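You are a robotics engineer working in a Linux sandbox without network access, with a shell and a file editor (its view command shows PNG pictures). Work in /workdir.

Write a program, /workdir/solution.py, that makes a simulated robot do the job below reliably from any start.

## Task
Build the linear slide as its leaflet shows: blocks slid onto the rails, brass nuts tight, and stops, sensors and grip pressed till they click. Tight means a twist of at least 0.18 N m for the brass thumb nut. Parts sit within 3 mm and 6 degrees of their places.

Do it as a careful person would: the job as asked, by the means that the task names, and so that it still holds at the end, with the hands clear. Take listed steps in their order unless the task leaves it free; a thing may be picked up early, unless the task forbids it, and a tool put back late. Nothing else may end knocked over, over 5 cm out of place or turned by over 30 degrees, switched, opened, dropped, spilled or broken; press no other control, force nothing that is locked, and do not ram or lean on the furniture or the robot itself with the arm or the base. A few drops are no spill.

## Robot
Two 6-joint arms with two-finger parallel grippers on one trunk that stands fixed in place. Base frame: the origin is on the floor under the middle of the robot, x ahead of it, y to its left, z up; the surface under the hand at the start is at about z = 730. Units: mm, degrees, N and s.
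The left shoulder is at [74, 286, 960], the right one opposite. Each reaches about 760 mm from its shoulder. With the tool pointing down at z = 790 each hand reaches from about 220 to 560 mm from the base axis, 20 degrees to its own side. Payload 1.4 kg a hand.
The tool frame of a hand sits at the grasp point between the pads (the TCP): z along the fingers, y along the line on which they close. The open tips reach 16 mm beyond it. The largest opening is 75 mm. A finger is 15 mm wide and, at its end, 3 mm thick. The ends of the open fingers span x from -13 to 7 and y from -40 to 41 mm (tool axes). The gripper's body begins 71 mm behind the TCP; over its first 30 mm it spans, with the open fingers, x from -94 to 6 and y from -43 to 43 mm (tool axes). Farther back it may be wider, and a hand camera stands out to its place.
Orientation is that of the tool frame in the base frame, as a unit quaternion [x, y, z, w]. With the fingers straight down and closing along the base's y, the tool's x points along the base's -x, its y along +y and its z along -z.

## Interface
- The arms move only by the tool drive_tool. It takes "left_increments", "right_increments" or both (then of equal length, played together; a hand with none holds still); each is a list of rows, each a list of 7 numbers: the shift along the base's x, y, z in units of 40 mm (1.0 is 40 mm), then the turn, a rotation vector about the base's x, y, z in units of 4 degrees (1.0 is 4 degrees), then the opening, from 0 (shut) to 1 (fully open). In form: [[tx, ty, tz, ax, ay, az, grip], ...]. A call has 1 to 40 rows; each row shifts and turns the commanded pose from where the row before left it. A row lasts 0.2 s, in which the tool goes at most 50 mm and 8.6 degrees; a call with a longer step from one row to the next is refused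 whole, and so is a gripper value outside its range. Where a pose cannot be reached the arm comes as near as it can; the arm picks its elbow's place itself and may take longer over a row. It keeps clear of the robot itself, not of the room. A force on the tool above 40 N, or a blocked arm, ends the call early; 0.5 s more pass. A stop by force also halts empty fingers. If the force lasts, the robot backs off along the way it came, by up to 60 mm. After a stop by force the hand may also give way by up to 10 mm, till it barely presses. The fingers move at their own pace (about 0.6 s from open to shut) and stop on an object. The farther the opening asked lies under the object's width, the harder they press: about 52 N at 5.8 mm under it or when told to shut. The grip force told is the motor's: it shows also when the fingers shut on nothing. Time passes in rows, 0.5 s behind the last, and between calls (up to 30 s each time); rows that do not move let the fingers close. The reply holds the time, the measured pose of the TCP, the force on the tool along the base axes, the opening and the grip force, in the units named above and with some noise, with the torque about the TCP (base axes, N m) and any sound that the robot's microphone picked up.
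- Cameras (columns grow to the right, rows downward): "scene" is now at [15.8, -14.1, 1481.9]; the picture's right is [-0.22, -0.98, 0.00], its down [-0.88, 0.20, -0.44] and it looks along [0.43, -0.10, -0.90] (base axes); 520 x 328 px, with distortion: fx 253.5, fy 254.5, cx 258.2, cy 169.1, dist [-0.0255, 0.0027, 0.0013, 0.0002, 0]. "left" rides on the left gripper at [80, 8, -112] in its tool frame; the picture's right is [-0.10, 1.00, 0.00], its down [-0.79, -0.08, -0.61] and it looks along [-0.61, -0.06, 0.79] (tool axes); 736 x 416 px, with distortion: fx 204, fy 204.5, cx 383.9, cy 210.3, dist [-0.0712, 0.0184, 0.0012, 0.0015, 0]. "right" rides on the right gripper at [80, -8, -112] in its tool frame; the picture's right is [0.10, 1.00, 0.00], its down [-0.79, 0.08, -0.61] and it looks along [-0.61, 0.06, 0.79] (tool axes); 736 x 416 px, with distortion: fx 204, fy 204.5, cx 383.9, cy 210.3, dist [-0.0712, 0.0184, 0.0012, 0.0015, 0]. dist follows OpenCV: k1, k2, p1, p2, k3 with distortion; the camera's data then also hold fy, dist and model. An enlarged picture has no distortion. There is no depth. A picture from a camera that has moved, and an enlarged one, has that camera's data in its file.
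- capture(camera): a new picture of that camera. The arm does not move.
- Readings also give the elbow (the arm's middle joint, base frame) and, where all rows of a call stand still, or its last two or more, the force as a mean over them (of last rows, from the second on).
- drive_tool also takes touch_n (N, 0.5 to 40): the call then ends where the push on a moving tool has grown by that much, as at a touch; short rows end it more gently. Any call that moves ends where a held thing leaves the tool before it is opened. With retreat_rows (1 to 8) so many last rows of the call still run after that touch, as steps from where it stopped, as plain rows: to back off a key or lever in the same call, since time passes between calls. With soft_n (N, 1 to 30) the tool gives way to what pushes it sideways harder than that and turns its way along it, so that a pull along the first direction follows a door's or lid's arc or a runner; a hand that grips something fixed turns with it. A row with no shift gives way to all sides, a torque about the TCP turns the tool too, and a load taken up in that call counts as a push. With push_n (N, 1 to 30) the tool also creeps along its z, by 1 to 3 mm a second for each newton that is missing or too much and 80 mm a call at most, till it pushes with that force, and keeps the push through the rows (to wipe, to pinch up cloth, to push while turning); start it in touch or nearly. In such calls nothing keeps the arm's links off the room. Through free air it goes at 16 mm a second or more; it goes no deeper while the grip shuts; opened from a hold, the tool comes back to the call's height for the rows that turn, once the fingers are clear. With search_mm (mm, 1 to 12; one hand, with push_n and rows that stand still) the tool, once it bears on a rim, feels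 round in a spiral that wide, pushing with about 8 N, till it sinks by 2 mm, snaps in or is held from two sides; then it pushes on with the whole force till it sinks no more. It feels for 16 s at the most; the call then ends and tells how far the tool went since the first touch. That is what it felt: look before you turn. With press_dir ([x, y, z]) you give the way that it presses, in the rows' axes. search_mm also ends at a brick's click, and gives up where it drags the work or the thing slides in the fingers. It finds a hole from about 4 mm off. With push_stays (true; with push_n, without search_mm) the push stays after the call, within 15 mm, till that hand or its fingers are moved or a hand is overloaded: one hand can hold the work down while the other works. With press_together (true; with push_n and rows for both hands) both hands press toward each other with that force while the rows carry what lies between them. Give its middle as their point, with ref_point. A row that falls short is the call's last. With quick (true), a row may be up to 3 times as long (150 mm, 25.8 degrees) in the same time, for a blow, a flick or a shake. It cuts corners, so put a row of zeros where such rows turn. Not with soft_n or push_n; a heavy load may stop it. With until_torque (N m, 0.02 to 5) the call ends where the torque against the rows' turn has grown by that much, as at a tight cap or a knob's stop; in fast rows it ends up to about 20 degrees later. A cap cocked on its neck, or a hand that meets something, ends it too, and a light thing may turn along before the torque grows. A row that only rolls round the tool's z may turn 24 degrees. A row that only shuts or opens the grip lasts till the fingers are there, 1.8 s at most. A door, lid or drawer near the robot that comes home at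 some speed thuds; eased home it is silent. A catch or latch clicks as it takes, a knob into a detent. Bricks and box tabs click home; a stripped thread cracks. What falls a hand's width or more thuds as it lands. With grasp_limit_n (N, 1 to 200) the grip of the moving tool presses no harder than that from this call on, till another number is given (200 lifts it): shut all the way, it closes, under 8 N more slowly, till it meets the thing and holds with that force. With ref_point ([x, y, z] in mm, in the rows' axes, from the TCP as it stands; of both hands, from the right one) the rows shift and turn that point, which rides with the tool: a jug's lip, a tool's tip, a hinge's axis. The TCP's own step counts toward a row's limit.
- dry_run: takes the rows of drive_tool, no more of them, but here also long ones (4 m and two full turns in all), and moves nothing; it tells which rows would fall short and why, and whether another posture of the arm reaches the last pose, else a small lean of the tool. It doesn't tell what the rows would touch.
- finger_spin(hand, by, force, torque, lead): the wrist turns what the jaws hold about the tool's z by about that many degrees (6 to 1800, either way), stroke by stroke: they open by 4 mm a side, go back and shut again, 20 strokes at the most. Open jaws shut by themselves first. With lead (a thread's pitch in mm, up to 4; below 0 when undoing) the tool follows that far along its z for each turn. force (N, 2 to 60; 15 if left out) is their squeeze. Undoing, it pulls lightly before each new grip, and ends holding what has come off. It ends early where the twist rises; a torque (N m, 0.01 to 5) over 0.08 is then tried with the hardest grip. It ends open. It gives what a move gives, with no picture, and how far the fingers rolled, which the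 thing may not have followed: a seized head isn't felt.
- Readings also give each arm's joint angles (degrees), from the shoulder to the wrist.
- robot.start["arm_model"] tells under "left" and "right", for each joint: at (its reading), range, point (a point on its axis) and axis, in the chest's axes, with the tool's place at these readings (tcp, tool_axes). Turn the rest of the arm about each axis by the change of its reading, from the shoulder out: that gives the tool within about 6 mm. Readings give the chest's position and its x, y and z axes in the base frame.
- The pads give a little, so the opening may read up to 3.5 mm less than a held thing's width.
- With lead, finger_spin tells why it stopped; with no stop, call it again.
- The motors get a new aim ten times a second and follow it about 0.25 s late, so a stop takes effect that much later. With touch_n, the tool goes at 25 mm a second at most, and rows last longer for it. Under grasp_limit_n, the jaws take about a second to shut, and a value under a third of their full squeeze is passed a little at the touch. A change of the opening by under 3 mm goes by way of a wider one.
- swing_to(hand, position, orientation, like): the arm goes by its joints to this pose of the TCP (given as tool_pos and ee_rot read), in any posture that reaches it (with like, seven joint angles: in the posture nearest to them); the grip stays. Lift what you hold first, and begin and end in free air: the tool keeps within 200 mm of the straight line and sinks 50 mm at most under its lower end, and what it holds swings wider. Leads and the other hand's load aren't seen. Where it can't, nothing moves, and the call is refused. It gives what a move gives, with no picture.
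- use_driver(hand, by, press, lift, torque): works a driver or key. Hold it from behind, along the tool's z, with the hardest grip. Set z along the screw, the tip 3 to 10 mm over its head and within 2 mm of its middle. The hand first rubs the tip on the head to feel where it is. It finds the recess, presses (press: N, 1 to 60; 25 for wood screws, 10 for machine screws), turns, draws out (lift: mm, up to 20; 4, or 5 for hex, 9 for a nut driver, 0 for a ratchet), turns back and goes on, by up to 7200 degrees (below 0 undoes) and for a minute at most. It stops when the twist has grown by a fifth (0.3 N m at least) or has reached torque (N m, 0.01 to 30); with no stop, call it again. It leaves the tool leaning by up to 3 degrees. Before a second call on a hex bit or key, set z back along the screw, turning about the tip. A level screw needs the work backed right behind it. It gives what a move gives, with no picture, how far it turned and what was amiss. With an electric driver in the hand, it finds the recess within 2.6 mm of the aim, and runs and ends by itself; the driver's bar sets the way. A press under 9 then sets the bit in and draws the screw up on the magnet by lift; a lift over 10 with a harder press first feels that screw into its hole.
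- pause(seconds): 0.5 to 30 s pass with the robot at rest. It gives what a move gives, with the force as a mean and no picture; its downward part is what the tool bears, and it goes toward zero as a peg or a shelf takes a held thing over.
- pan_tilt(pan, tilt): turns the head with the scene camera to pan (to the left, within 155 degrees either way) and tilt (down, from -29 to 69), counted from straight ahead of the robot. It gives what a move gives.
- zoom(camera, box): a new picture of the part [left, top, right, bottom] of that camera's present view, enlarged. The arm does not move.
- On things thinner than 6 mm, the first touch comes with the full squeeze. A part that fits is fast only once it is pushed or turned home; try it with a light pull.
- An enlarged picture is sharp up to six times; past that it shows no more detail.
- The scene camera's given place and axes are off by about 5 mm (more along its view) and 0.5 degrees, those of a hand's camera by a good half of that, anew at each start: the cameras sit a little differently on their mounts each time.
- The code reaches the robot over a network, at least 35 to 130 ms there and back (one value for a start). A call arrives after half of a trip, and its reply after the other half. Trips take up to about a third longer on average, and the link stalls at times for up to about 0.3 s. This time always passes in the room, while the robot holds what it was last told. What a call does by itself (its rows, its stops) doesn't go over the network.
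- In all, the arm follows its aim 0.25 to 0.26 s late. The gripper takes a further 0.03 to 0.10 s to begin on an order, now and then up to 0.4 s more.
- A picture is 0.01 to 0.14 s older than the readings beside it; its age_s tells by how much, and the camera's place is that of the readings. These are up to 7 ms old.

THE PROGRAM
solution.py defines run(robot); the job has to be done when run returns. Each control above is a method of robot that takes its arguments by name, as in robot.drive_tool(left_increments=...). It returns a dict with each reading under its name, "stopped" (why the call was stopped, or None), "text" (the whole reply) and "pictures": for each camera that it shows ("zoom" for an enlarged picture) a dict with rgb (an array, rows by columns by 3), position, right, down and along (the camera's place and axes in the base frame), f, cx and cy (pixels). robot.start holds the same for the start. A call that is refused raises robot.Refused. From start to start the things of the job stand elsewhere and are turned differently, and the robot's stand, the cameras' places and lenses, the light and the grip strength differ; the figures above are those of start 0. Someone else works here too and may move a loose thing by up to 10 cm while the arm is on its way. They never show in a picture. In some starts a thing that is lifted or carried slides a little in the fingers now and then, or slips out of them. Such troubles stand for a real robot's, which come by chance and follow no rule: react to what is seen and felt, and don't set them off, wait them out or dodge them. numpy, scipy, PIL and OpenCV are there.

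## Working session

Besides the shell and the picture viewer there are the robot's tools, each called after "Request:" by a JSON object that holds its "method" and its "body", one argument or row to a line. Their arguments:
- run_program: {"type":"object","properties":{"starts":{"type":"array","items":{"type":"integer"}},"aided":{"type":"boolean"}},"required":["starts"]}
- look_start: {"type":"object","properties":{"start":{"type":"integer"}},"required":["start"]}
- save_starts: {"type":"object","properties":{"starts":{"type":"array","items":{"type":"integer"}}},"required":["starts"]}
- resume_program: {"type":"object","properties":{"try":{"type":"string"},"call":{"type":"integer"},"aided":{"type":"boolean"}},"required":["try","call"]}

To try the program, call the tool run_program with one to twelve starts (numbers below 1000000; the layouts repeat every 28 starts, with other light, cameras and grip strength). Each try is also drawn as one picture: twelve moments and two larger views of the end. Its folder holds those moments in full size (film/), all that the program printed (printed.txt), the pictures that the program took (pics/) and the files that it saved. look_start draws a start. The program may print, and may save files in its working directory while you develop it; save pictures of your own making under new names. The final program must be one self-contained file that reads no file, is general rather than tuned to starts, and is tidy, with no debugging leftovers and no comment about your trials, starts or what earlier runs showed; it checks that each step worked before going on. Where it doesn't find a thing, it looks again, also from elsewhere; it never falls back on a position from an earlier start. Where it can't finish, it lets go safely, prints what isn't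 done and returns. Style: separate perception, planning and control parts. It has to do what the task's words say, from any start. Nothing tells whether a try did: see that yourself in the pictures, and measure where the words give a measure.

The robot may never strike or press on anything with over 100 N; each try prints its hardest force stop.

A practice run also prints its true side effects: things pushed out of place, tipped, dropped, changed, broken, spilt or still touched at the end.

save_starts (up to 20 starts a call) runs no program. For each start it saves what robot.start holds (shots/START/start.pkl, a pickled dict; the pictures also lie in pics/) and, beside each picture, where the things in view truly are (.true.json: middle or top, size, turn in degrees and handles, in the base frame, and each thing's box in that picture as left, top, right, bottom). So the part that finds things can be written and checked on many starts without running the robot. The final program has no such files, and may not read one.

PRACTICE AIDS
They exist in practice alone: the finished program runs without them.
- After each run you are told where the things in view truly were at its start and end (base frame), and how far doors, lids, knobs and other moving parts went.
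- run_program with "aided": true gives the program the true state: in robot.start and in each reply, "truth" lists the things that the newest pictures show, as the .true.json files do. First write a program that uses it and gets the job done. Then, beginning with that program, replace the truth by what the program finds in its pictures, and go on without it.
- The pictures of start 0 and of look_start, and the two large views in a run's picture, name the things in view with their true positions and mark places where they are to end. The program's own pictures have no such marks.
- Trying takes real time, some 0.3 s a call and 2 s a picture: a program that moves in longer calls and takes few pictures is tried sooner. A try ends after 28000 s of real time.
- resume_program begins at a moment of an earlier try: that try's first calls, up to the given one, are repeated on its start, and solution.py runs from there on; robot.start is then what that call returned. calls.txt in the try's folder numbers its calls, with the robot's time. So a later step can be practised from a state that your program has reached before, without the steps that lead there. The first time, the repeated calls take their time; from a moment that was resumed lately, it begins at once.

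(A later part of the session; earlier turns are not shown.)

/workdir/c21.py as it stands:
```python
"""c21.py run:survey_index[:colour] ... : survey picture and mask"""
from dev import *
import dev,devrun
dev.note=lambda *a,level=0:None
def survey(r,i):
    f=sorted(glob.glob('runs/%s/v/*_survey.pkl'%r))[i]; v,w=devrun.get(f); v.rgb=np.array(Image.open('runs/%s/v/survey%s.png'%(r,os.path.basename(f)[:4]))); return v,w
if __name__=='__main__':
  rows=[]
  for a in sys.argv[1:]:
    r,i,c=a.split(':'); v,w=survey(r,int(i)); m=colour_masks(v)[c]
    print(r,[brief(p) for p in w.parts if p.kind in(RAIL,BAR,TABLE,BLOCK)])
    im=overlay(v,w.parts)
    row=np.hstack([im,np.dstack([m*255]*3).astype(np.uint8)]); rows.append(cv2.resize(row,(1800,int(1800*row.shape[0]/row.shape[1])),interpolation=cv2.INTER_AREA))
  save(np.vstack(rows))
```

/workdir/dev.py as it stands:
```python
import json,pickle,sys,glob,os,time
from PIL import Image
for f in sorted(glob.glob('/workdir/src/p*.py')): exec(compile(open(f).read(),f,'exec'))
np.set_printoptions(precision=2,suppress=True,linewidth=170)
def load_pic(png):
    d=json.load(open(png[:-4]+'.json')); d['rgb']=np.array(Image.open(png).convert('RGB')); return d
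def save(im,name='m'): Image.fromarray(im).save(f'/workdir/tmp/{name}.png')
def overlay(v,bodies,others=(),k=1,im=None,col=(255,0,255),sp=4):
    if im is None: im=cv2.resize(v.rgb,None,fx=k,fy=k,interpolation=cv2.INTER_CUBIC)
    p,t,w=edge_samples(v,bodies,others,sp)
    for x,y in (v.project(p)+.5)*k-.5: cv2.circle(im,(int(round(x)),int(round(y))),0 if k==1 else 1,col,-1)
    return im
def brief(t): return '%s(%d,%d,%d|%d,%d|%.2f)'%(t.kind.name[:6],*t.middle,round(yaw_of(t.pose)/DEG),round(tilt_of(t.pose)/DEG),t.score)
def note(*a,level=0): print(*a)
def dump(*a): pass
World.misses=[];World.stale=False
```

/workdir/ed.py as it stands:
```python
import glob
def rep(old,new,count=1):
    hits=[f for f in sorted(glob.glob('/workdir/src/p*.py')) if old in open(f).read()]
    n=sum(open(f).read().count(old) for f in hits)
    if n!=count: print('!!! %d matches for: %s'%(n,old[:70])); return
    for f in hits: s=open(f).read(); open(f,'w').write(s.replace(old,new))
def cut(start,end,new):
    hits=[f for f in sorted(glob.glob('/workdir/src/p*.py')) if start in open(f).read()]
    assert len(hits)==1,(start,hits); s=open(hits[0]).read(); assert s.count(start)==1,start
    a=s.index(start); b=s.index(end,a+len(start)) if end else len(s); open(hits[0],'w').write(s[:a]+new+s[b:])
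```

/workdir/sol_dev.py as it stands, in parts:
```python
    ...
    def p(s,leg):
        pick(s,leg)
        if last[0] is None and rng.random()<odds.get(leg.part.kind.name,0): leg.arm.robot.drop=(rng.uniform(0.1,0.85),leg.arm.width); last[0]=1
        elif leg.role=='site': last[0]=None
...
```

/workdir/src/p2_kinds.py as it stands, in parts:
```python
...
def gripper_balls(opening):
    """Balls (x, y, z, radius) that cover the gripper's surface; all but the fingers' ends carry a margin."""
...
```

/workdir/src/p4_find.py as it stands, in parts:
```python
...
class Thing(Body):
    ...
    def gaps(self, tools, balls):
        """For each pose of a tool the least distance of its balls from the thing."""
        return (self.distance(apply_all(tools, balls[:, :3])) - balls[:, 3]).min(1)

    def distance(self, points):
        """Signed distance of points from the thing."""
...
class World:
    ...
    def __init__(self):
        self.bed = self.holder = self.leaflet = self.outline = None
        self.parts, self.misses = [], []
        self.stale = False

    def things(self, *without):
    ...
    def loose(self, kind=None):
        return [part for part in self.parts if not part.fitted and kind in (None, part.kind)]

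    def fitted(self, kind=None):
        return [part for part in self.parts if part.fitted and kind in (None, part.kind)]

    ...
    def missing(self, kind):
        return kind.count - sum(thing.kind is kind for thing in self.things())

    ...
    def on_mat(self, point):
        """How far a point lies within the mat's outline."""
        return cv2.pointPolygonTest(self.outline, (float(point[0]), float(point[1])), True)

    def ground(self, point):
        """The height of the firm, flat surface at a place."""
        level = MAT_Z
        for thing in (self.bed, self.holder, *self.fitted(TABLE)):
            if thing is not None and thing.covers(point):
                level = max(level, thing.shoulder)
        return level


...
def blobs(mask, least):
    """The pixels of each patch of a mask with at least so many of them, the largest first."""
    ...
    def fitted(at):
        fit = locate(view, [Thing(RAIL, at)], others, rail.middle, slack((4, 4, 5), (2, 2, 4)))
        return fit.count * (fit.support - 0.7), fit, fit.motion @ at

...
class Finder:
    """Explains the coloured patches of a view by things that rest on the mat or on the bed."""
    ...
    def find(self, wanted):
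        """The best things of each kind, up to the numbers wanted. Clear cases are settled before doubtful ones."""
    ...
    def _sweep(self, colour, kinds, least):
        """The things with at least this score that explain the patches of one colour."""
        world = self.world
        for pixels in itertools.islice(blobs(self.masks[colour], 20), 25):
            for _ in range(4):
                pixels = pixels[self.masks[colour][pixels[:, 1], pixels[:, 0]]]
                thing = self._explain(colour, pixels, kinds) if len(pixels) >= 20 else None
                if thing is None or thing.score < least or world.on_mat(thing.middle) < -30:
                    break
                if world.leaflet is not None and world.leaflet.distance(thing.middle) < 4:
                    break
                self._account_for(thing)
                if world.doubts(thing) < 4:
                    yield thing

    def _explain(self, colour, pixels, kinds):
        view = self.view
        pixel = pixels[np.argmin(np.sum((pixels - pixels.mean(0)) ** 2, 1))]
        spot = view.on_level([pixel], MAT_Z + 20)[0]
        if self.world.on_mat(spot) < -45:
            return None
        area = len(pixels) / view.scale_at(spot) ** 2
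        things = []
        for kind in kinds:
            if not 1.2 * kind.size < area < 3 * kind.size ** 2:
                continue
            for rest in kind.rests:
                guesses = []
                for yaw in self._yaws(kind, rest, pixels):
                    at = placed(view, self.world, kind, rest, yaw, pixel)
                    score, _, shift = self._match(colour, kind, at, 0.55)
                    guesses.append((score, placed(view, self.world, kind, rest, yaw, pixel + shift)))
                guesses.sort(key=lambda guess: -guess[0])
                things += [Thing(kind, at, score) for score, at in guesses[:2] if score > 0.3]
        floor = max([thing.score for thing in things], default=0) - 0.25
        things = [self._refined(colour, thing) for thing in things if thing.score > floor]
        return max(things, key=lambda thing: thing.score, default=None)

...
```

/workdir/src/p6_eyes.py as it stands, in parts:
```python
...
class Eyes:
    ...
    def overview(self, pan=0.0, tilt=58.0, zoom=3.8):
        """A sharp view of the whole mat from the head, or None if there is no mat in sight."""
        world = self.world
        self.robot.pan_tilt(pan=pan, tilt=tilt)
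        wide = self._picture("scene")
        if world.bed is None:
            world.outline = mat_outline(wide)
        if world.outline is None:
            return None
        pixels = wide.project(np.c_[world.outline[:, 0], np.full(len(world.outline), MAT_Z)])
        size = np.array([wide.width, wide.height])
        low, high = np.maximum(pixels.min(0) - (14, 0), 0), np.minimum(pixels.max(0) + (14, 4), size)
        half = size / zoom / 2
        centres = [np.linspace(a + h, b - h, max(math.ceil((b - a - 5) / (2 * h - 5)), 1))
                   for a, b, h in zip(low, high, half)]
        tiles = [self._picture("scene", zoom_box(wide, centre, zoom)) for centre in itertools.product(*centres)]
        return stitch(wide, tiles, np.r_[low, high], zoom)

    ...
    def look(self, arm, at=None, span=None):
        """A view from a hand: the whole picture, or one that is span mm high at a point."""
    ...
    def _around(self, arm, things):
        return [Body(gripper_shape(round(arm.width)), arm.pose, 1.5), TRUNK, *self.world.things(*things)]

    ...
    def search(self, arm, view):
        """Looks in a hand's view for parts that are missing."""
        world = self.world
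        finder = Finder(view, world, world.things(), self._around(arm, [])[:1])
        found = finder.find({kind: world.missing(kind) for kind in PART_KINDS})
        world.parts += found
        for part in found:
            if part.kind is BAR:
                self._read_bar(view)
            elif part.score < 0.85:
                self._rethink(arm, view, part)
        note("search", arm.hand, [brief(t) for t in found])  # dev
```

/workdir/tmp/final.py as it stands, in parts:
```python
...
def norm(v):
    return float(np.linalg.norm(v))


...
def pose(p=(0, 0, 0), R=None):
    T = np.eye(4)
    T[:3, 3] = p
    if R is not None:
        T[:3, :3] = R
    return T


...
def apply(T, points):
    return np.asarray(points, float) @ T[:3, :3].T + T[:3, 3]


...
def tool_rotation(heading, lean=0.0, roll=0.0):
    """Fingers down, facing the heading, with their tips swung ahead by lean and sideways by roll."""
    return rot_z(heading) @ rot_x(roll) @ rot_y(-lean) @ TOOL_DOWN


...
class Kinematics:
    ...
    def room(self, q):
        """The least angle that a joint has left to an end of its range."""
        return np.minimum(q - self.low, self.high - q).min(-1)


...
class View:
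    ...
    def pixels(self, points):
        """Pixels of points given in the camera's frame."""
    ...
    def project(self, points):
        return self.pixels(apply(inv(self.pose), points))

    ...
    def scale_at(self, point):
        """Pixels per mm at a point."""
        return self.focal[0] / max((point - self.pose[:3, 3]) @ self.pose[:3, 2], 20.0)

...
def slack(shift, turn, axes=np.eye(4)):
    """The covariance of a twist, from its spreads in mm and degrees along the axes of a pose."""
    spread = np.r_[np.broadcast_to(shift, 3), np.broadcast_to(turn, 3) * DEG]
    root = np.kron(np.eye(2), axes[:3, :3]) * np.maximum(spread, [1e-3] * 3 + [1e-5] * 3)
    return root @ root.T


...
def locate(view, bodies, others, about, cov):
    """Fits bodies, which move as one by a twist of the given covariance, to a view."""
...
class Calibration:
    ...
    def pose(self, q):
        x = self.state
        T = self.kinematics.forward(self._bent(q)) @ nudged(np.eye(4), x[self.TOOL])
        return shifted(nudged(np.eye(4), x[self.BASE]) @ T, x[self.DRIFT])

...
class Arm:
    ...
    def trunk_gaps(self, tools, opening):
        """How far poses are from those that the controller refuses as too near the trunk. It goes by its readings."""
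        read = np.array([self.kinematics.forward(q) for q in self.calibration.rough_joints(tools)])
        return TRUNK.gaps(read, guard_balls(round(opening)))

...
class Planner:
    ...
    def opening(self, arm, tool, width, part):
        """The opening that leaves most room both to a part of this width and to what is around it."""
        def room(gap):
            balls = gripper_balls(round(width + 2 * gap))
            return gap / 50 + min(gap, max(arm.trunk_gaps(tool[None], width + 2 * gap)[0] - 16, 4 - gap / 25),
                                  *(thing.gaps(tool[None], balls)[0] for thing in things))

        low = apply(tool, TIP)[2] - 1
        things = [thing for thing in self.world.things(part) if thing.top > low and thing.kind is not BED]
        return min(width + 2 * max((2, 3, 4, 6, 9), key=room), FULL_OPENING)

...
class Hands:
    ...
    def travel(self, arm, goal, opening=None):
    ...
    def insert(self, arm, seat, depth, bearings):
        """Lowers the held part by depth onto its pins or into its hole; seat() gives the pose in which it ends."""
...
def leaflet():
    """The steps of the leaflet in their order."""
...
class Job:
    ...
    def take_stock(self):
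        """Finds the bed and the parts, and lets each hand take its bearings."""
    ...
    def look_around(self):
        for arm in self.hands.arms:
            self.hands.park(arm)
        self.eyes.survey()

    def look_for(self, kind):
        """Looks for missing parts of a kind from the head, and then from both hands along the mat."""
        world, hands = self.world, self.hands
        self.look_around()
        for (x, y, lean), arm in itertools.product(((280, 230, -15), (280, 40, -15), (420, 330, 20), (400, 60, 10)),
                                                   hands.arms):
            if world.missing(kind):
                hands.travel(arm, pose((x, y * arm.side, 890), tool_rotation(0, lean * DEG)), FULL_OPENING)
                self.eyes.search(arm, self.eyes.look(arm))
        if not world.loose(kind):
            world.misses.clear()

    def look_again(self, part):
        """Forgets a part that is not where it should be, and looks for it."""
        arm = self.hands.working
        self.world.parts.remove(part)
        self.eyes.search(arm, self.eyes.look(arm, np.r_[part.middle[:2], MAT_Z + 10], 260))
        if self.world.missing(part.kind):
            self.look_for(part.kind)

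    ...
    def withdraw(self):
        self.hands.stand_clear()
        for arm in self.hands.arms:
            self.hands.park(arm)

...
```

```bash
cd /workdir && cat > tmp/e.py <<'E'
from ed import *
rep('''        self.parts, self.misses = [], []
        self.stale = False
''','''        self.parts, self.misses, self.sought = [], [], set()
        self.stale = False
''')
rep('''    def ground(self, point):''','''    def verge(self, kind):
        """How far beside the mat parts of a kind are looked for. Round ones that have gone missing may have rolled."""
        return 30 if kind not in self.sought else 70 if kind.folds else 180

    def ground(self, point):''')
rep('''                if thing is None or thing.score < least or world.on_mat(thing.middle) < -30:
                    break
''','''                if thing is None or thing.score < least:
                    break
                if world.on_mat(thing.middle) < -(world.verge(thing.kind) if thing.score > 0.76 else 30):
                    break
''')
rep('''        if self.world.on_mat(spot) < -45:
            return None
        area = len(pixels) / view.scale_at(spot) ** 2
        things = []
        for kind in kinds:
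            if not 1.2 * kind.size < area < 3 * kind.size ** 2:
                continue
''','''        area, beside = len(pixels) / view.scale_at(spot) ** 2, -self.world.on_mat(spot)
        things = []
        for kind in kinds:
            if not 1.2 * kind.size < area < 3 * kind.size ** 2 or beside > self.world.verge(kind) + 15:
                continue
''')
rep('''        size = np.array([wide.width, wide.height])
        low, high = np.maximum(pixels.min(0) - (14, 0), 0), np.minimum(pixels.max(0) + (14, 4), size)
''','''        size, margin = np.array([wide.width, wide.height]), 5 + 0.3 * max(map(world.verge, PART_KINDS))
        low, high = np.maximum(pixels.min(0) - (margin, 0), 0), np.minimum(pixels.max(0) + (margin, 4), size)
''')
rep('''        world.parts += found
        for part in found:
            if part.kind is BAR:''','''        found = [part for part in found
                 if all(norm((twin.middle - part.middle)[:2]) > 14 for twin in world.loose(part.kind))]
        world.parts += found
        for part in found:
            if part.kind is BAR:''')
cut('''    def look_for(self, kind):''','''    def look_again(self''','''    def look_for(self, kind):
        """Looks for missing parts of a kind on the mat and beside it: from the head, and then from both hands."""
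        world, hands = self.world, self.hands
        world.sought.add(kind)
        self.look_around()
        outlooks = ((280, 230, -15), (280, 40, -15), (420, 330, 20), (400, 60, 10), (260, 480, -10))
        for (x, y, lean), arm in itertools.product(outlooks, hands.arms):
            if world.missing(kind):
                hands.travel(arm, pose((x, y * arm.side, 890), tool_rotation(0, lean * DEG)), FULL_OPENING)
                self.eyes.search(arm, self.eyes.look(arm))
        if not world.loose(kind):
            world.misses.clear()

''')
cut('''        def room(gap):
            balls = gripper_balls(round(width + 2 * gap))''','''        low = apply(tool, TIP)[2] - 1''','''        def room(gap):
            balls = gripper_balls(round(width + 2 * gap))
            narrow, wide = (arm.trunk_gaps(tool[None], width + 2 * each)[0] for each in (4, gap))
            return gap / 50 + min(gap, max(wide - 16, 9 - 2 * (narrow - wide)),
                                  *(thing.gaps(tool[None], balls)[0] for thing in things))

''')
E
./P tmp/e.py; echo "World.sought=set()" >> dev.py
cat > tmp/a.py <<'E'
from c21 import *
v,w=survey('044_start69',5)
w.parts=w.fitted(); w.sought={NUT}
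print([brief(t) for t in Finder(v,w,w.things()).find({k:w.missing(k) for k in PART_KINDS})])
E
./P tmp/a.py
```

```text
['scale (352,187,736|155,0|0.97)', 'yellow(358,314,742|40,0|0.91)', 'nut(291,-517,742|-73,90|0.88)', 'blue s(224,243,742|18,0|0.91)', 'grip(206,159,742|0,0|0.87)']
```

```bash
cd /workdir && for d in runs/044_start*; do echo $d $(tail -1 $d/printed.txt) $(stat -c %y $d/log.txt | cut -c12-19) $(stat -c %y $d/v/$(ls $d/v | head -1) | cut -c12-19); done; grep -h TROUBLE runs/044_start*/log.txt | cut -d' ' -f3- | sort | uniq -c | sort -rn
```

```text
runs/044_start59 calls 1668 sim 2791 real 3394 03:46:32 02:51:37
runs/044_start60 calls 1172 sim 1980 real 2201 03:26:38 02:52:25
runs/044_start61 calls 819 sim 1162 real 1315 03:11:24 02:51:27
runs/044_start62 calls 1255 sim 2095 real 2536 03:32:14 02:51:41
runs/044_start63 calls 1249 sim 2152 real 2465 03:30:34 02:50:50
runs/044_start64 calls 1140 sim 1984 real 2191 03:26:52 02:52:22
runs/044_start65 calls 1318 sim 2561 real 2938 03:38:27 02:51:25
runs/044_start66 calls 1227 sim 2090 real 2441 03:31:05 02:52:18
runs/044_start67 calls 1140 sim 1952 real 2320 03:28:39 02:52:27
runs/044_start68 calls 1274 sim 2114 real 2325 03:29:06 02:52:19
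runs/044_start69 calls 1251 sim 2226 real 2223 03:26:31 02:50:35
runs/044_start70 calls 1495 sim 2502 real 2998 03:40:22 02:52:53
     12 TROUBLE the blue sensor lies otherwise than it seemed
      5 TROUBLE the block is not where it was seen
      3 TROUBLE the nut is not where it was seen
      3 TROUBLE could not find a stop
      3 TROUBLE could not find a nut
      2 TROUBLE the stop lies otherwise than it seemed
      2 TROUBLE the blue sensor did not go where it was pushed
      2 TROUBLE could not bring the left hand to its place
      2   note("TROUBLE", trouble)  # dev
      1 TROUBLE the table slipped out of the fingers
      1 TROUBLE the table is not where it was seen
      1 TROUBLE the stop was not caught between the fingers
      1 TROUBLE the stop is not where it was seen
      1 TROUBLE the right arm fell short
      1 TROUBLE the rail slipped out of the fingers
      1 TROUBLE the nut slipped out of the fingers
      1 TROUBLE the blue sensor was not caught between the fingers
      1 TROUBLE the blue sensor is not where it was seen
      1 TROUBLE the block slipped out of the fingers
      1 TROUBLE the block has slid in the fingers
      1 TROUBLE the block does not run onto its rail
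      1 TROUBLE stopped in row 5 (left hand): the arm was blocked; the commanded pose is now the measured one
      1 TROUBLE stopped in row 18 (left hand): the held thing left the tool; the commanded pose is now the measured one
```

```bash
cd /workdir && cat > solution.py <<'E'
import sys; sys.path.insert(0,'/workdir')
import dev,devrun,time
from dev import *
def main(robot):
    print('t0',time.strftime('%H:%M:%S'))
    job=Job(robot); job.take_stock(); w=job.world; w.sought=set(PART_KINDS)
    n=len(w.parts); job.look_around(); print(n,len(w.parts),'off',[(brief(p),round(w.on_mat(p.middle))) for p in w.parts if w.on_mat(p.middle)<0])
    v=job.eyes.overview(); fit=locate(v,[w.bed],[],w.bed.middle,slack(6,(.4,.4,1))); v.pose=inv(fit.motion)@v.pose
    print('extra',[(brief(p),round(w.on_mat(p.middle))) for p in Finder(v,w,w.things()).find({k:3 for k in PART_KINDS})])
    for arm in job.hands.arms:
        job.hands.travel(arm, pose((260, 480 * arm.side, 890), tool_rotation(0, -10 * DEG)), FULL_OPENING)
        v=job.eyes.look(arm)
        print(arm.hand,robot.n,[(brief(p),round(w.on_mat(p.middle))) for p in Finder(v,w,w.things(),job.eyes._around(arm,[])[:1]).find({k:3 for k in PART_KINDS})])
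    job.withdraw(); print('t1',time.strftime('%H:%M:%S'))
def run(robot): devrun.go(robot,main)
E
```

```text
(no output)
```

Request:
{"method": "run_program", "body": {
  "starts": [69,60]
}}

```text
start 69: the program ran to its end; ended at 91 s after 47 calls; force stops 0; side effects: none; picture: runs/045_start69/film.png
truly, at the start (base frame, mm): slide bed middle [405.0, -72.0, 742.0], turned -90.0 degrees; slide rail middle [185.0, -133.0, 737.0], turned 87.0 degrees; slide rail middle [230.0, -12.0, 737.0], turned -87.0 degrees; runner block middle [536.0, -476.0, 751.0], turned 143.0 degrees; runner block middle [521.0, -392.0, 751.0], turned 0.0 degrees; runner block middle [398.0, -294.0, 751.0], turned 98.0 degrees; runner block middle [186.0, -358.0, 751.0], turned -103.0 degrees; slide table middle [518.0, 279.0, 748.0], turned -95.0 degrees; white scale bar middle [351.0, 182.0, 737.0], turned -25.0 degrees; brass thumb nut middle [184.0, -295.0, 737.0], turned -169.0 degrees; red end stop middle [260.0, -254.0, 749.0], turned -137.0 degrees; brass thumb nut middle [253.0, -363.0, 737.0], turned -177.0 degrees; red end stop middle [453.0, -315.0, 749.0], turned -86.0 degrees; brass thumb nut middle [281.0, -421.0, 737.0], turned 113.0 degrees; red end stop middle [426.0, -400.0, 749.0], turned 93.0 degrees; brass thumb nut middle [224.0, -427.0, 737.0], turned 2.0 degrees
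truly, at the end (base frame, mm): slide bed middle [405.0, -72.0, 742.0], turned -90.0 degrees; slide rail middle [185.0, -133.0, 737.0], turned 87.0 degrees; slide rail middle [230.0, -12.0, 737.0], turned -87.0 degrees; runner block middle [536.0, -476.0, 751.0], turned 143.0 degrees; runner block middle [521.0, -392.0, 751.0], turned 0.0 degrees; runner block middle [398.0, -294.0, 751.0], turned 98.0 degrees; runner block middle [186.0, -358.0, 751.0], turned -103.0 degrees; slide table middle [518.0, 279.0, 748.0], turned -95.0 degrees; white scale bar middle [351.0, 182.0, 737.0], turned -25.0 degrees; brass thumb nut middle [184.0, -295.0, 737.0], turned -169.0 degrees; red end stop middle [260.0, -254.0, 749.0], turned -137.0 degrees; brass thumb nut middle [253.0, -363.0, 737.0], turned -177.0 degrees; red end stop middle [453.0, -315.0, 749.0], turned -86.0 degrees; brass thumb nut middle [281.0, -421.0, 737.0], turned 113.0 degrees; red end stop middle [426.0, -400.0, 749.0], turned 93.0 degrees; brass thumb nut middle [224.0, -427.0, 737.0], turned 2.0 degrees
t0 03:57:08
19 19 off [('block(534,-470,740|142,0|0.93)', -9)]
extra []
left 41 []
right 46 []
t1 03:58:48
calls 47 sim 91 real 100

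start 60: the program ran to its end; ended at 89 s after 64 calls; force stops 0; side effects: none; picture: runs/045_start60/film.png
truly, at the start (base frame, mm): slide bed middle [455.0, 128.0, 742.0], turned -90.0 degrees; slide rail middle [311.0, 114.0, 737.0], turned -86.0 degrees; slide rail middle [270.0, 67.0, 737.0], turned -88.0 degrees; runner block middle [582.0, -94.0, 751.0], turned -89.0 degrees; runner block middle [546.0, -195.0, 751.0], turned -78.0 degrees; runner block middle [486.0, -100.0, 751.0], turned -158.0 degrees; runner block middle [476.0, -215.0, 751.0], turned -93.0 degrees; slide table middle [504.0, 374.0, 748.0], turned -7.0 degrees; white scale bar middle [330.0, 433.0, 737.0], turned 118.0 degrees; brass thumb nut middle [309.0, -141.0, 737.0], turned -180.0 degrees; red end stop middle [584.0, 35.0, 749.0], turned -87.0 degrees; brass thumb nut middle [328.0, -48.0, 737.0], turned -115.0 degrees; red end stop middle [358.0, -202.0, 753.0], turned 156.0 degrees; brass thumb nut middle [280.0, -70.0, 737.0], turned 96.0 degrees; red end stop middle [695.0, -201.0, 749.0], turned 65.0 degrees; brass thumb nut middle [279.0, -191.0, 737.0], turned -23.0 degrees
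truly, at the end (base frame, mm): slide bed middle [455.0, 128.0, 742.0], turned -90.0 degrees; slide rail middle [311.0, 114.0, 737.0], turned -86.0 degrees; slide rail middle [270.0, 67.0, 737.0], turned -88.0 degrees; runner block middle [582.0, -94.0, 751.0], turned -89.0 degrees; runner block middle [546.0, -195.0, 751.0], turned -78.0 degrees; runner block middle [486.0, -100.0, 751.0], turned -158.0 degrees; runner block middle [476.0, -215.0, 751.0], turned -93.0 degrees; slide table middle [504.0, 374.0, 748.0], turned -7.0 degrees; white scale bar middle [330.0, 433.0, 737.0], turned 118.0 degrees; brass thumb nut middle [309.0, -141.0, 737.0], turned -180.0 degrees; red end stop middle [584.0, 35.0, 749.0], turned -87.0 degrees; brass thumb nut middle [328.0, -48.0, 737.0], turned -115.0 degrees; red end stop middle [358.0, -202.0, 753.0], turned 156.0 degrees; brass thumb nut middle [280.0, -70.0, 737.0], turned 96.0 degrees; red end stop middle [695.0, -201.0, 749.0], turned 65.0 degrees; brass thumb nut middle [279.0, -191.0, 737.0], turned -23.0 degrees
t0 03:57:09
19 19 off []
extra []
left 58 [('nut(275,-37,737|0,0|0.66)', 154)]
right 63 []
t1 03:58:52
calls 64 sim 89 real 104
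```

Request:
{"method": "run_program", "body": {
  "starts": [63,65]
}}

```text
start 63: the program ran to its end; ended at 92 s after 47 calls; force stops 0; side effects: none; picture: runs/046_start63/film.png
truly, at the start (base frame, mm): slide bed middle [470.0, -83.0, 742.0], turned 88.0 degrees; slide rail middle [334.0, 24.0, 737.0], turned -91.0 degrees; slide rail middle [231.0, -1.0, 737.0], turned -94.0 degrees; runner block middle [732.0, -407.0, 751.0], turned -141.0 degrees; runner block middle [269.0, -387.0, 751.0], turned 128.0 degrees; runner block middle [532.0, -427.0, 751.0], turned 24.0 degrees; runner block middle [450.0, -417.0, 751.0], turned -99.0 degrees; slide table middle [629.0, 284.0, 748.0], turned -73.0 degrees; white scale bar middle [430.0, 241.0, 737.0], turned 106.0 degrees; brass thumb nut middle [665.0, -298.0, 737.0], turned 106.0 degrees; red end stop middle [284.0, -441.0, 749.0], turned -119.0 degrees; brass thumb nut middle [266.0, -196.0, 737.0], turned 130.0 degrees; red end stop middle [429.0, -306.0, 749.0], turned 72.0 degrees; brass thumb nut middle [329.0, -247.0, 737.0], turned -135.0 degrees; red end stop middle [516.0, -297.0, 749.0], turned -59.0 degrees; brass thumb nut middle [590.0, -302.0, 737.0], turned -110.0 degrees
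truly, at the end (base frame, mm): slide bed middle [470.0, -83.0, 742.0], turned 88.0 degrees; slide rail middle [334.0, 24.0, 737.0], turned -91.0 degrees; slide rail middle [231.0, -1.0, 737.0], turned -94.0 degrees; runner block middle [732.0, -407.0, 751.0], turned -141.0 degrees; runner block middle [269.0, -387.0, 751.0], turned 128.0 degrees; runner block middle [532.0, -427.0, 751.0], turned 24.0 degrees; runner block middle [450.0, -417.0, 751.0], turned -99.0 degrees; slide table middle [629.0, 284.0, 748.0], turned -73.0 degrees; white scale bar middle [430.0, 241.0, 737.0], turned 106.0 degrees; brass thumb nut middle [665.0, -298.0, 737.0], turned 106.0 degrees; red end stop middle [284.0, -441.0, 749.0], turned -119.0 degrees; brass thumb nut middle [266.0, -196.0, 737.0], turned 130.0 degrees; red end stop middle [429.0, -306.0, 749.0], turned 72.0 degrees; brass thumb nut middle [329.0, -247.0, 737.0], turned -135.0 degrees; red end stop middle [516.0, -297.0, 749.0], turned -59.0 degrees; brass thumb nut middle [590.0, -302.0, 737.0], turned -110.0 degrees
t0 03:59:15
19 18 off []
extra [('rail(502,330,737|0,105|0.82)', 1), ('rail(791,330,737|0,103|0.79)', 2)]
left 41 [('nut(558,-214,751|0,0|0.76)', 273)]
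right 46 [('stop(281,-456,760|0,0|0.83)', 26), ('grip(375,-481,742|0,0|0.69)', 5)]
t1 04:01:02
calls 47 sim 92 real 107

start 65: the program ran to its end; ended at 84 s after 58 calls; force stops 0; side effects: none; picture: runs/046_start65/film.png
truly, at the start (base frame, mm): slide bed middle [455.0, -22.0, 742.0], turned -90.0 degrees; slide rail middle [333.0, -54.0, 737.0], turned -85.0 degrees; slide rail middle [256.0, -11.0, 737.0], turned 70.0 degrees; runner block middle [241.0, -176.0, 751.0], turned 176.0 degrees; runner block middle [522.0, -307.0, 751.0], turned 25.0 degrees; runner block middle [444.0, -237.0, 751.0], turned 89.0 degrees; runner block middle [465.0, -383.0, 751.0], turned 90.0 degrees; slide table middle [524.0, 323.0, 748.0], turned -136.0 degrees; white scale bar middle [336.0, 253.0, 737.0], turned 50.0 degrees; brass thumb nut middle [223.0, -243.0, 737.0], turned -26.0 degrees; brass thumb nut middle [274.0, -273.0, 737.0], turned 83.0 degrees; red end stop middle [293.0, -274.0, 742.0], turned -36.0 degrees; brass thumb nut middle [297.0, -341.0, 737.0], turned -11.0 degrees; red end stop middle [346.0, -370.0, 749.0], turned -122.0 degrees; brass thumb nut middle [231.0, -356.0, 737.0], turned -113.0 degrees; red end stop middle [643.0, -271.0, 749.0], turned -44.0 degrees
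truly, at the end (base frame, mm): slide bed middle [455.0, -22.0, 742.0], turned -90.0 degrees; slide rail middle [333.0, -54.0, 737.0], turned -85.0 degrees; slide rail middle [256.0, -11.0, 737.0], turned 70.0 degrees; runner block middle [241.0, -176.0, 751.0], turned 176.0 degrees; runner block middle [522.0, -307.0, 751.0], turned 25.0 degrees; runner block middle [444.0, -237.0, 751.0], turned 89.0 degrees; runner block middle [465.0, -383.0, 751.0], turned 90.0 degrees; slide table middle [524.0, 323.0, 748.0], turned -136.0 degrees; white scale bar middle [336.0, 253.0, 737.0], turned 50.0 degrees; brass thumb nut middle [223.0, -243.0, 737.0], turned -26.0 degrees; red end stop middle [601.0, -371.0, 749.0], turned -12.0 degrees; brass thumb nut middle [274.0, -273.0, 737.0], turned 83.0 degrees; red end stop middle [293.0, -274.0, 742.0], turned -36.0 degrees; brass thumb nut middle [297.0, -341.0, 737.0], turned -11.0 degrees; red end stop middle [346.0, -370.0, 749.0], turned -122.0 degrees; brass thumb nut middle [231.0, -356.0, 737.0], turned -113.0 degrees
t0 03:59:15
19 19 off [('blue s(215,387,742|110,0|0.92)', -4)]
extra [('rail(651,391,738|-1,108|0.84)', 0)]
left 52 []
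right 57 []
t1 04:00:55
calls 58 sim 84 real 100
```

```bash
cd /workdir && cp sol_dev.py solution.py; grep -c "rail is not where" runs/03[0-9]_*/log.txt runs/044*/log.txt | grep -v ":0"; cat > tmp/a.py <<'E'
from c21 import *
rows=[]
for i in (0,1):
    v,w=survey('046_start63',i); print([brief(p) for p in w.parts])
    im=overlay(v,w.parts); 
    px=v.project(np.c_[w.outline[:,0],np.full(len(w.outline),730)]); cv2.polylines(im,[px.astype(np.int32)],True,(255,255,0),1)
    rows.append(np.pad(im,((0,0),(0,1400-im.shape[1]),(0,0))))
save(np.vstack(rows))
E
./P tmp/a.py; grep search runs/046_start63/log.txt
```

```text
runs/031_start23/log.txt:1
runs/031_start24/log.txt:1
runs/037_start24/log.txt:1
runs/037_start25/log.txt:1
runs/037_start27/log.txt:1
runs/039_start51/log.txt:5
runs/039_start54/log.txt:4
['table(640,276,733|106,0|0.96)', 'rail(242,-7,737|86,0|0.97)', 'rail(344,18,737|89,0|0.97)', 'scale (441,235,736|106,0|0.99)', 'block(279,-393,740|128,0|0.95)', 'block(460,-422,740|82,0|0.92)', 'block(541,-432,741|25,0|0.91)', 'block(742,-413,740|39,0|0.88)', 'stop(255,-331,759|0,0|0.96)', 'stop(526,-303,759|0,0|0.94)', 'stop(439,-312,759|0,0|0.92)', 'stop(287,-435,759|0,0|0.89)', 'yellow(305,147,742|98,0|0.90)', 'nut(600,-308,737|0,0|0.96)', 'nut(338,-253,737|0,0|0.92)', 'nut(276,-201,737|0,0|0.91)', 'nut(675,-304,737|0,0|0.81)', 'blue s(354,258,742|67,0|0.90)', 'grip(305,211,743|0,0|0.89)']
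['table(639,276,733|106,0|0.95)', 'rail(242,-6,737|86,0|0.97)', 'rail(344,18,737|89,0|0.97)', 'scale (441,234,736|106,0|0.99)', 'block(279,-392,740|128,0|0.94)', 'block(459,-422,740|81,0|0.92)', 'block(541,-433,741|25,0|0.92)', 'block(743,-414,740|39,0|0.90)', 'stop(255,-331,759|0,0|0.97)', 'stop(526,-303,759|0,0|0.94)', 'stop(439,-312,759|0,0|0.93)', 'stop(287,-435,760|0,0|0.91)', 'yellow(305,147,742|98,0|0.90)', 'nut(600,-308,737|0,0|0.97)', 'nut(338,-252,737|0,0|0.93)', 'nut(276,-201,737|0,0|0.91)', 'blue s(354,257,742|69,0|0.90)', 'grip(305,210,743|0,0|0.90)']
0|14 22 search left []
0|20 30 search right []
```

View /workdir/tmp/m.png

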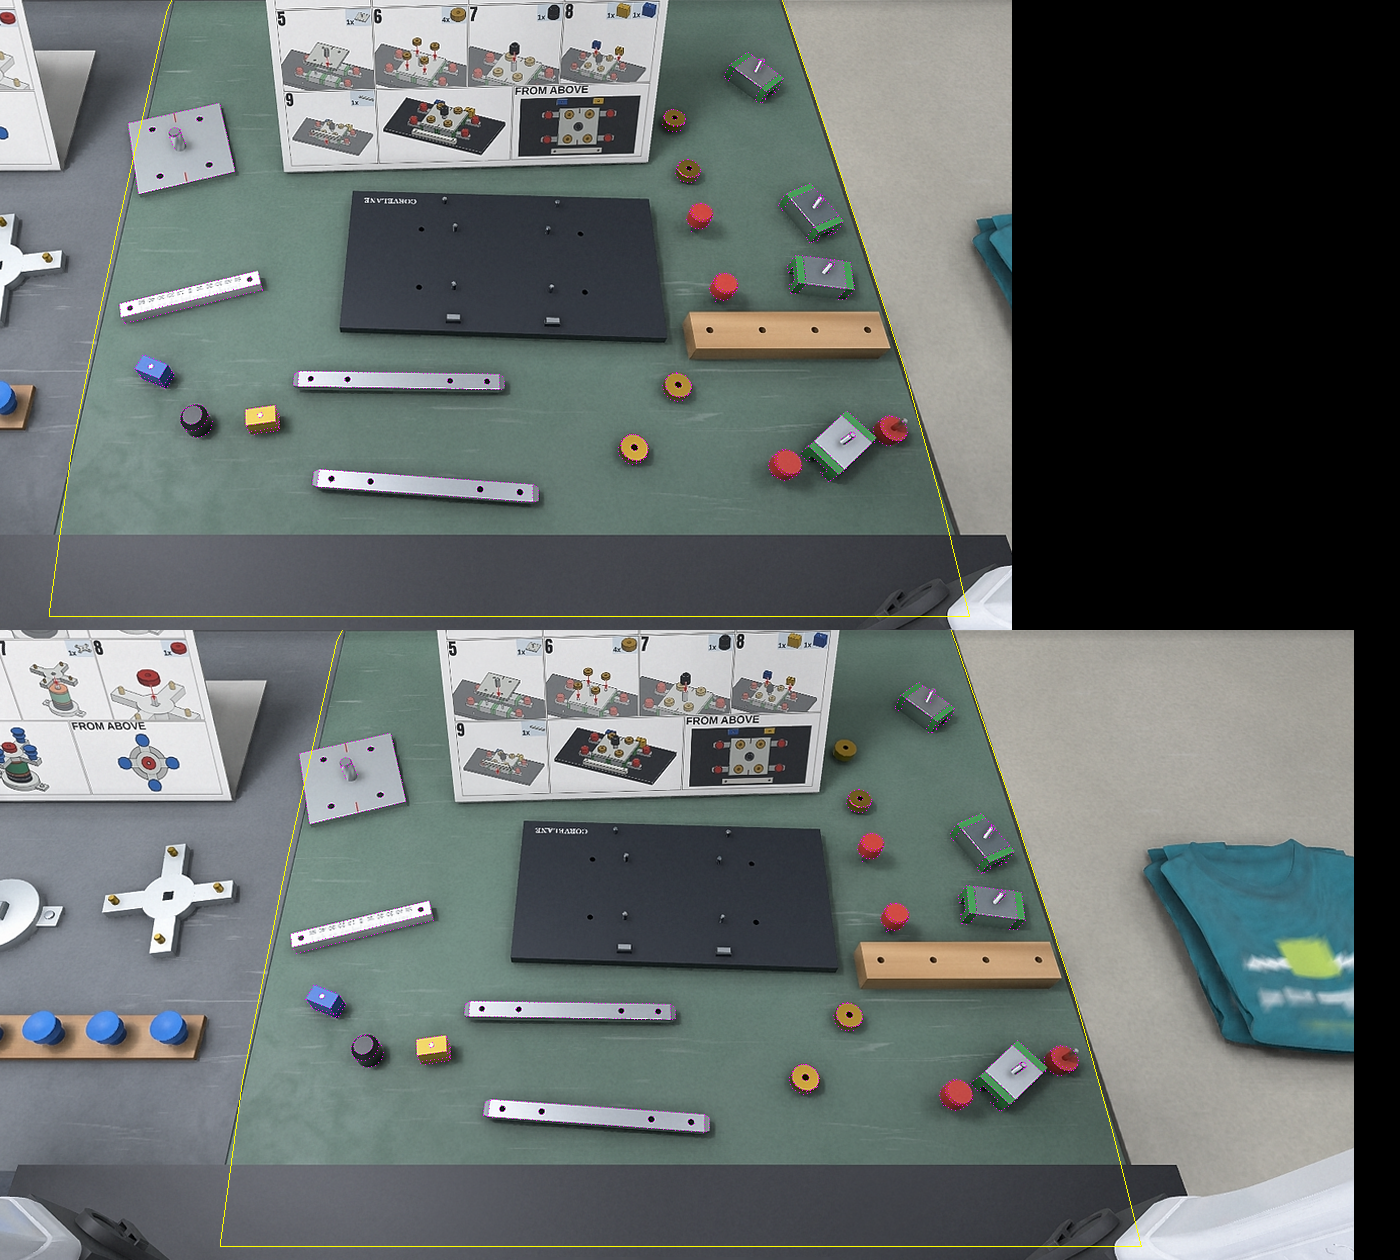

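```bash
cd /workdir && cat > tmp/a.py <<'E'
from c21 import *
rows=[]
for i in (0,1):
    v,w=survey('046_start63',i); w.parts=[]
    f=Finder(v,w,w.things()); c=v.project(np.array([675,-304,737.])).astype(int); s=np.s_[c[1]-30:c[1]+30,c[0]-30:c[0]+30]
    m=f.masks['yellow']
    for px in blobs(m,20):
        if norm(px.mean(0)-c)<20:
            t=f._explain('yellow',px,[NUT,YELLOW]); print(i,len(px),t and brief(t))
            for k in (NUT,YELLOW): t=f._explain('yellow',px,[k]); print('  ',t and brief(t), t and w.leaflet.distance(t.middle))
    print([len(px) for px in blobs(m,20)])
    rows.append(cv2.resize(np.hstack([v.rgb[s],np.dstack([m[s]*255]*3).astype(np.uint8)]),None,fx=4,fy=4,interpolation=cv2.INTER_NEAREST))
save(np.hstack(rows))
E
./P tmp/a.py
```

```text
0 256 nut(675,-304,737|0,0|0.81)
   nut(675,-304,737|0,0|0.81) 32.171967890911475
   yellow(678,-301,737|-141,90|0.42) 28.513634449578404
[1454, 853, 700, 640, 440, 256, 53, 41, 25]
1 247 nut(676,-309,740|-60,41|0.46)
   nut(676,-309,740|-60,41|0.46) 36.734877271274144
   yellow(670,-300,742|122,0|0.42) 27.650676389310746
[1416, 855, 693, 634, 440, 247, 61, 60, 55, 55]
```

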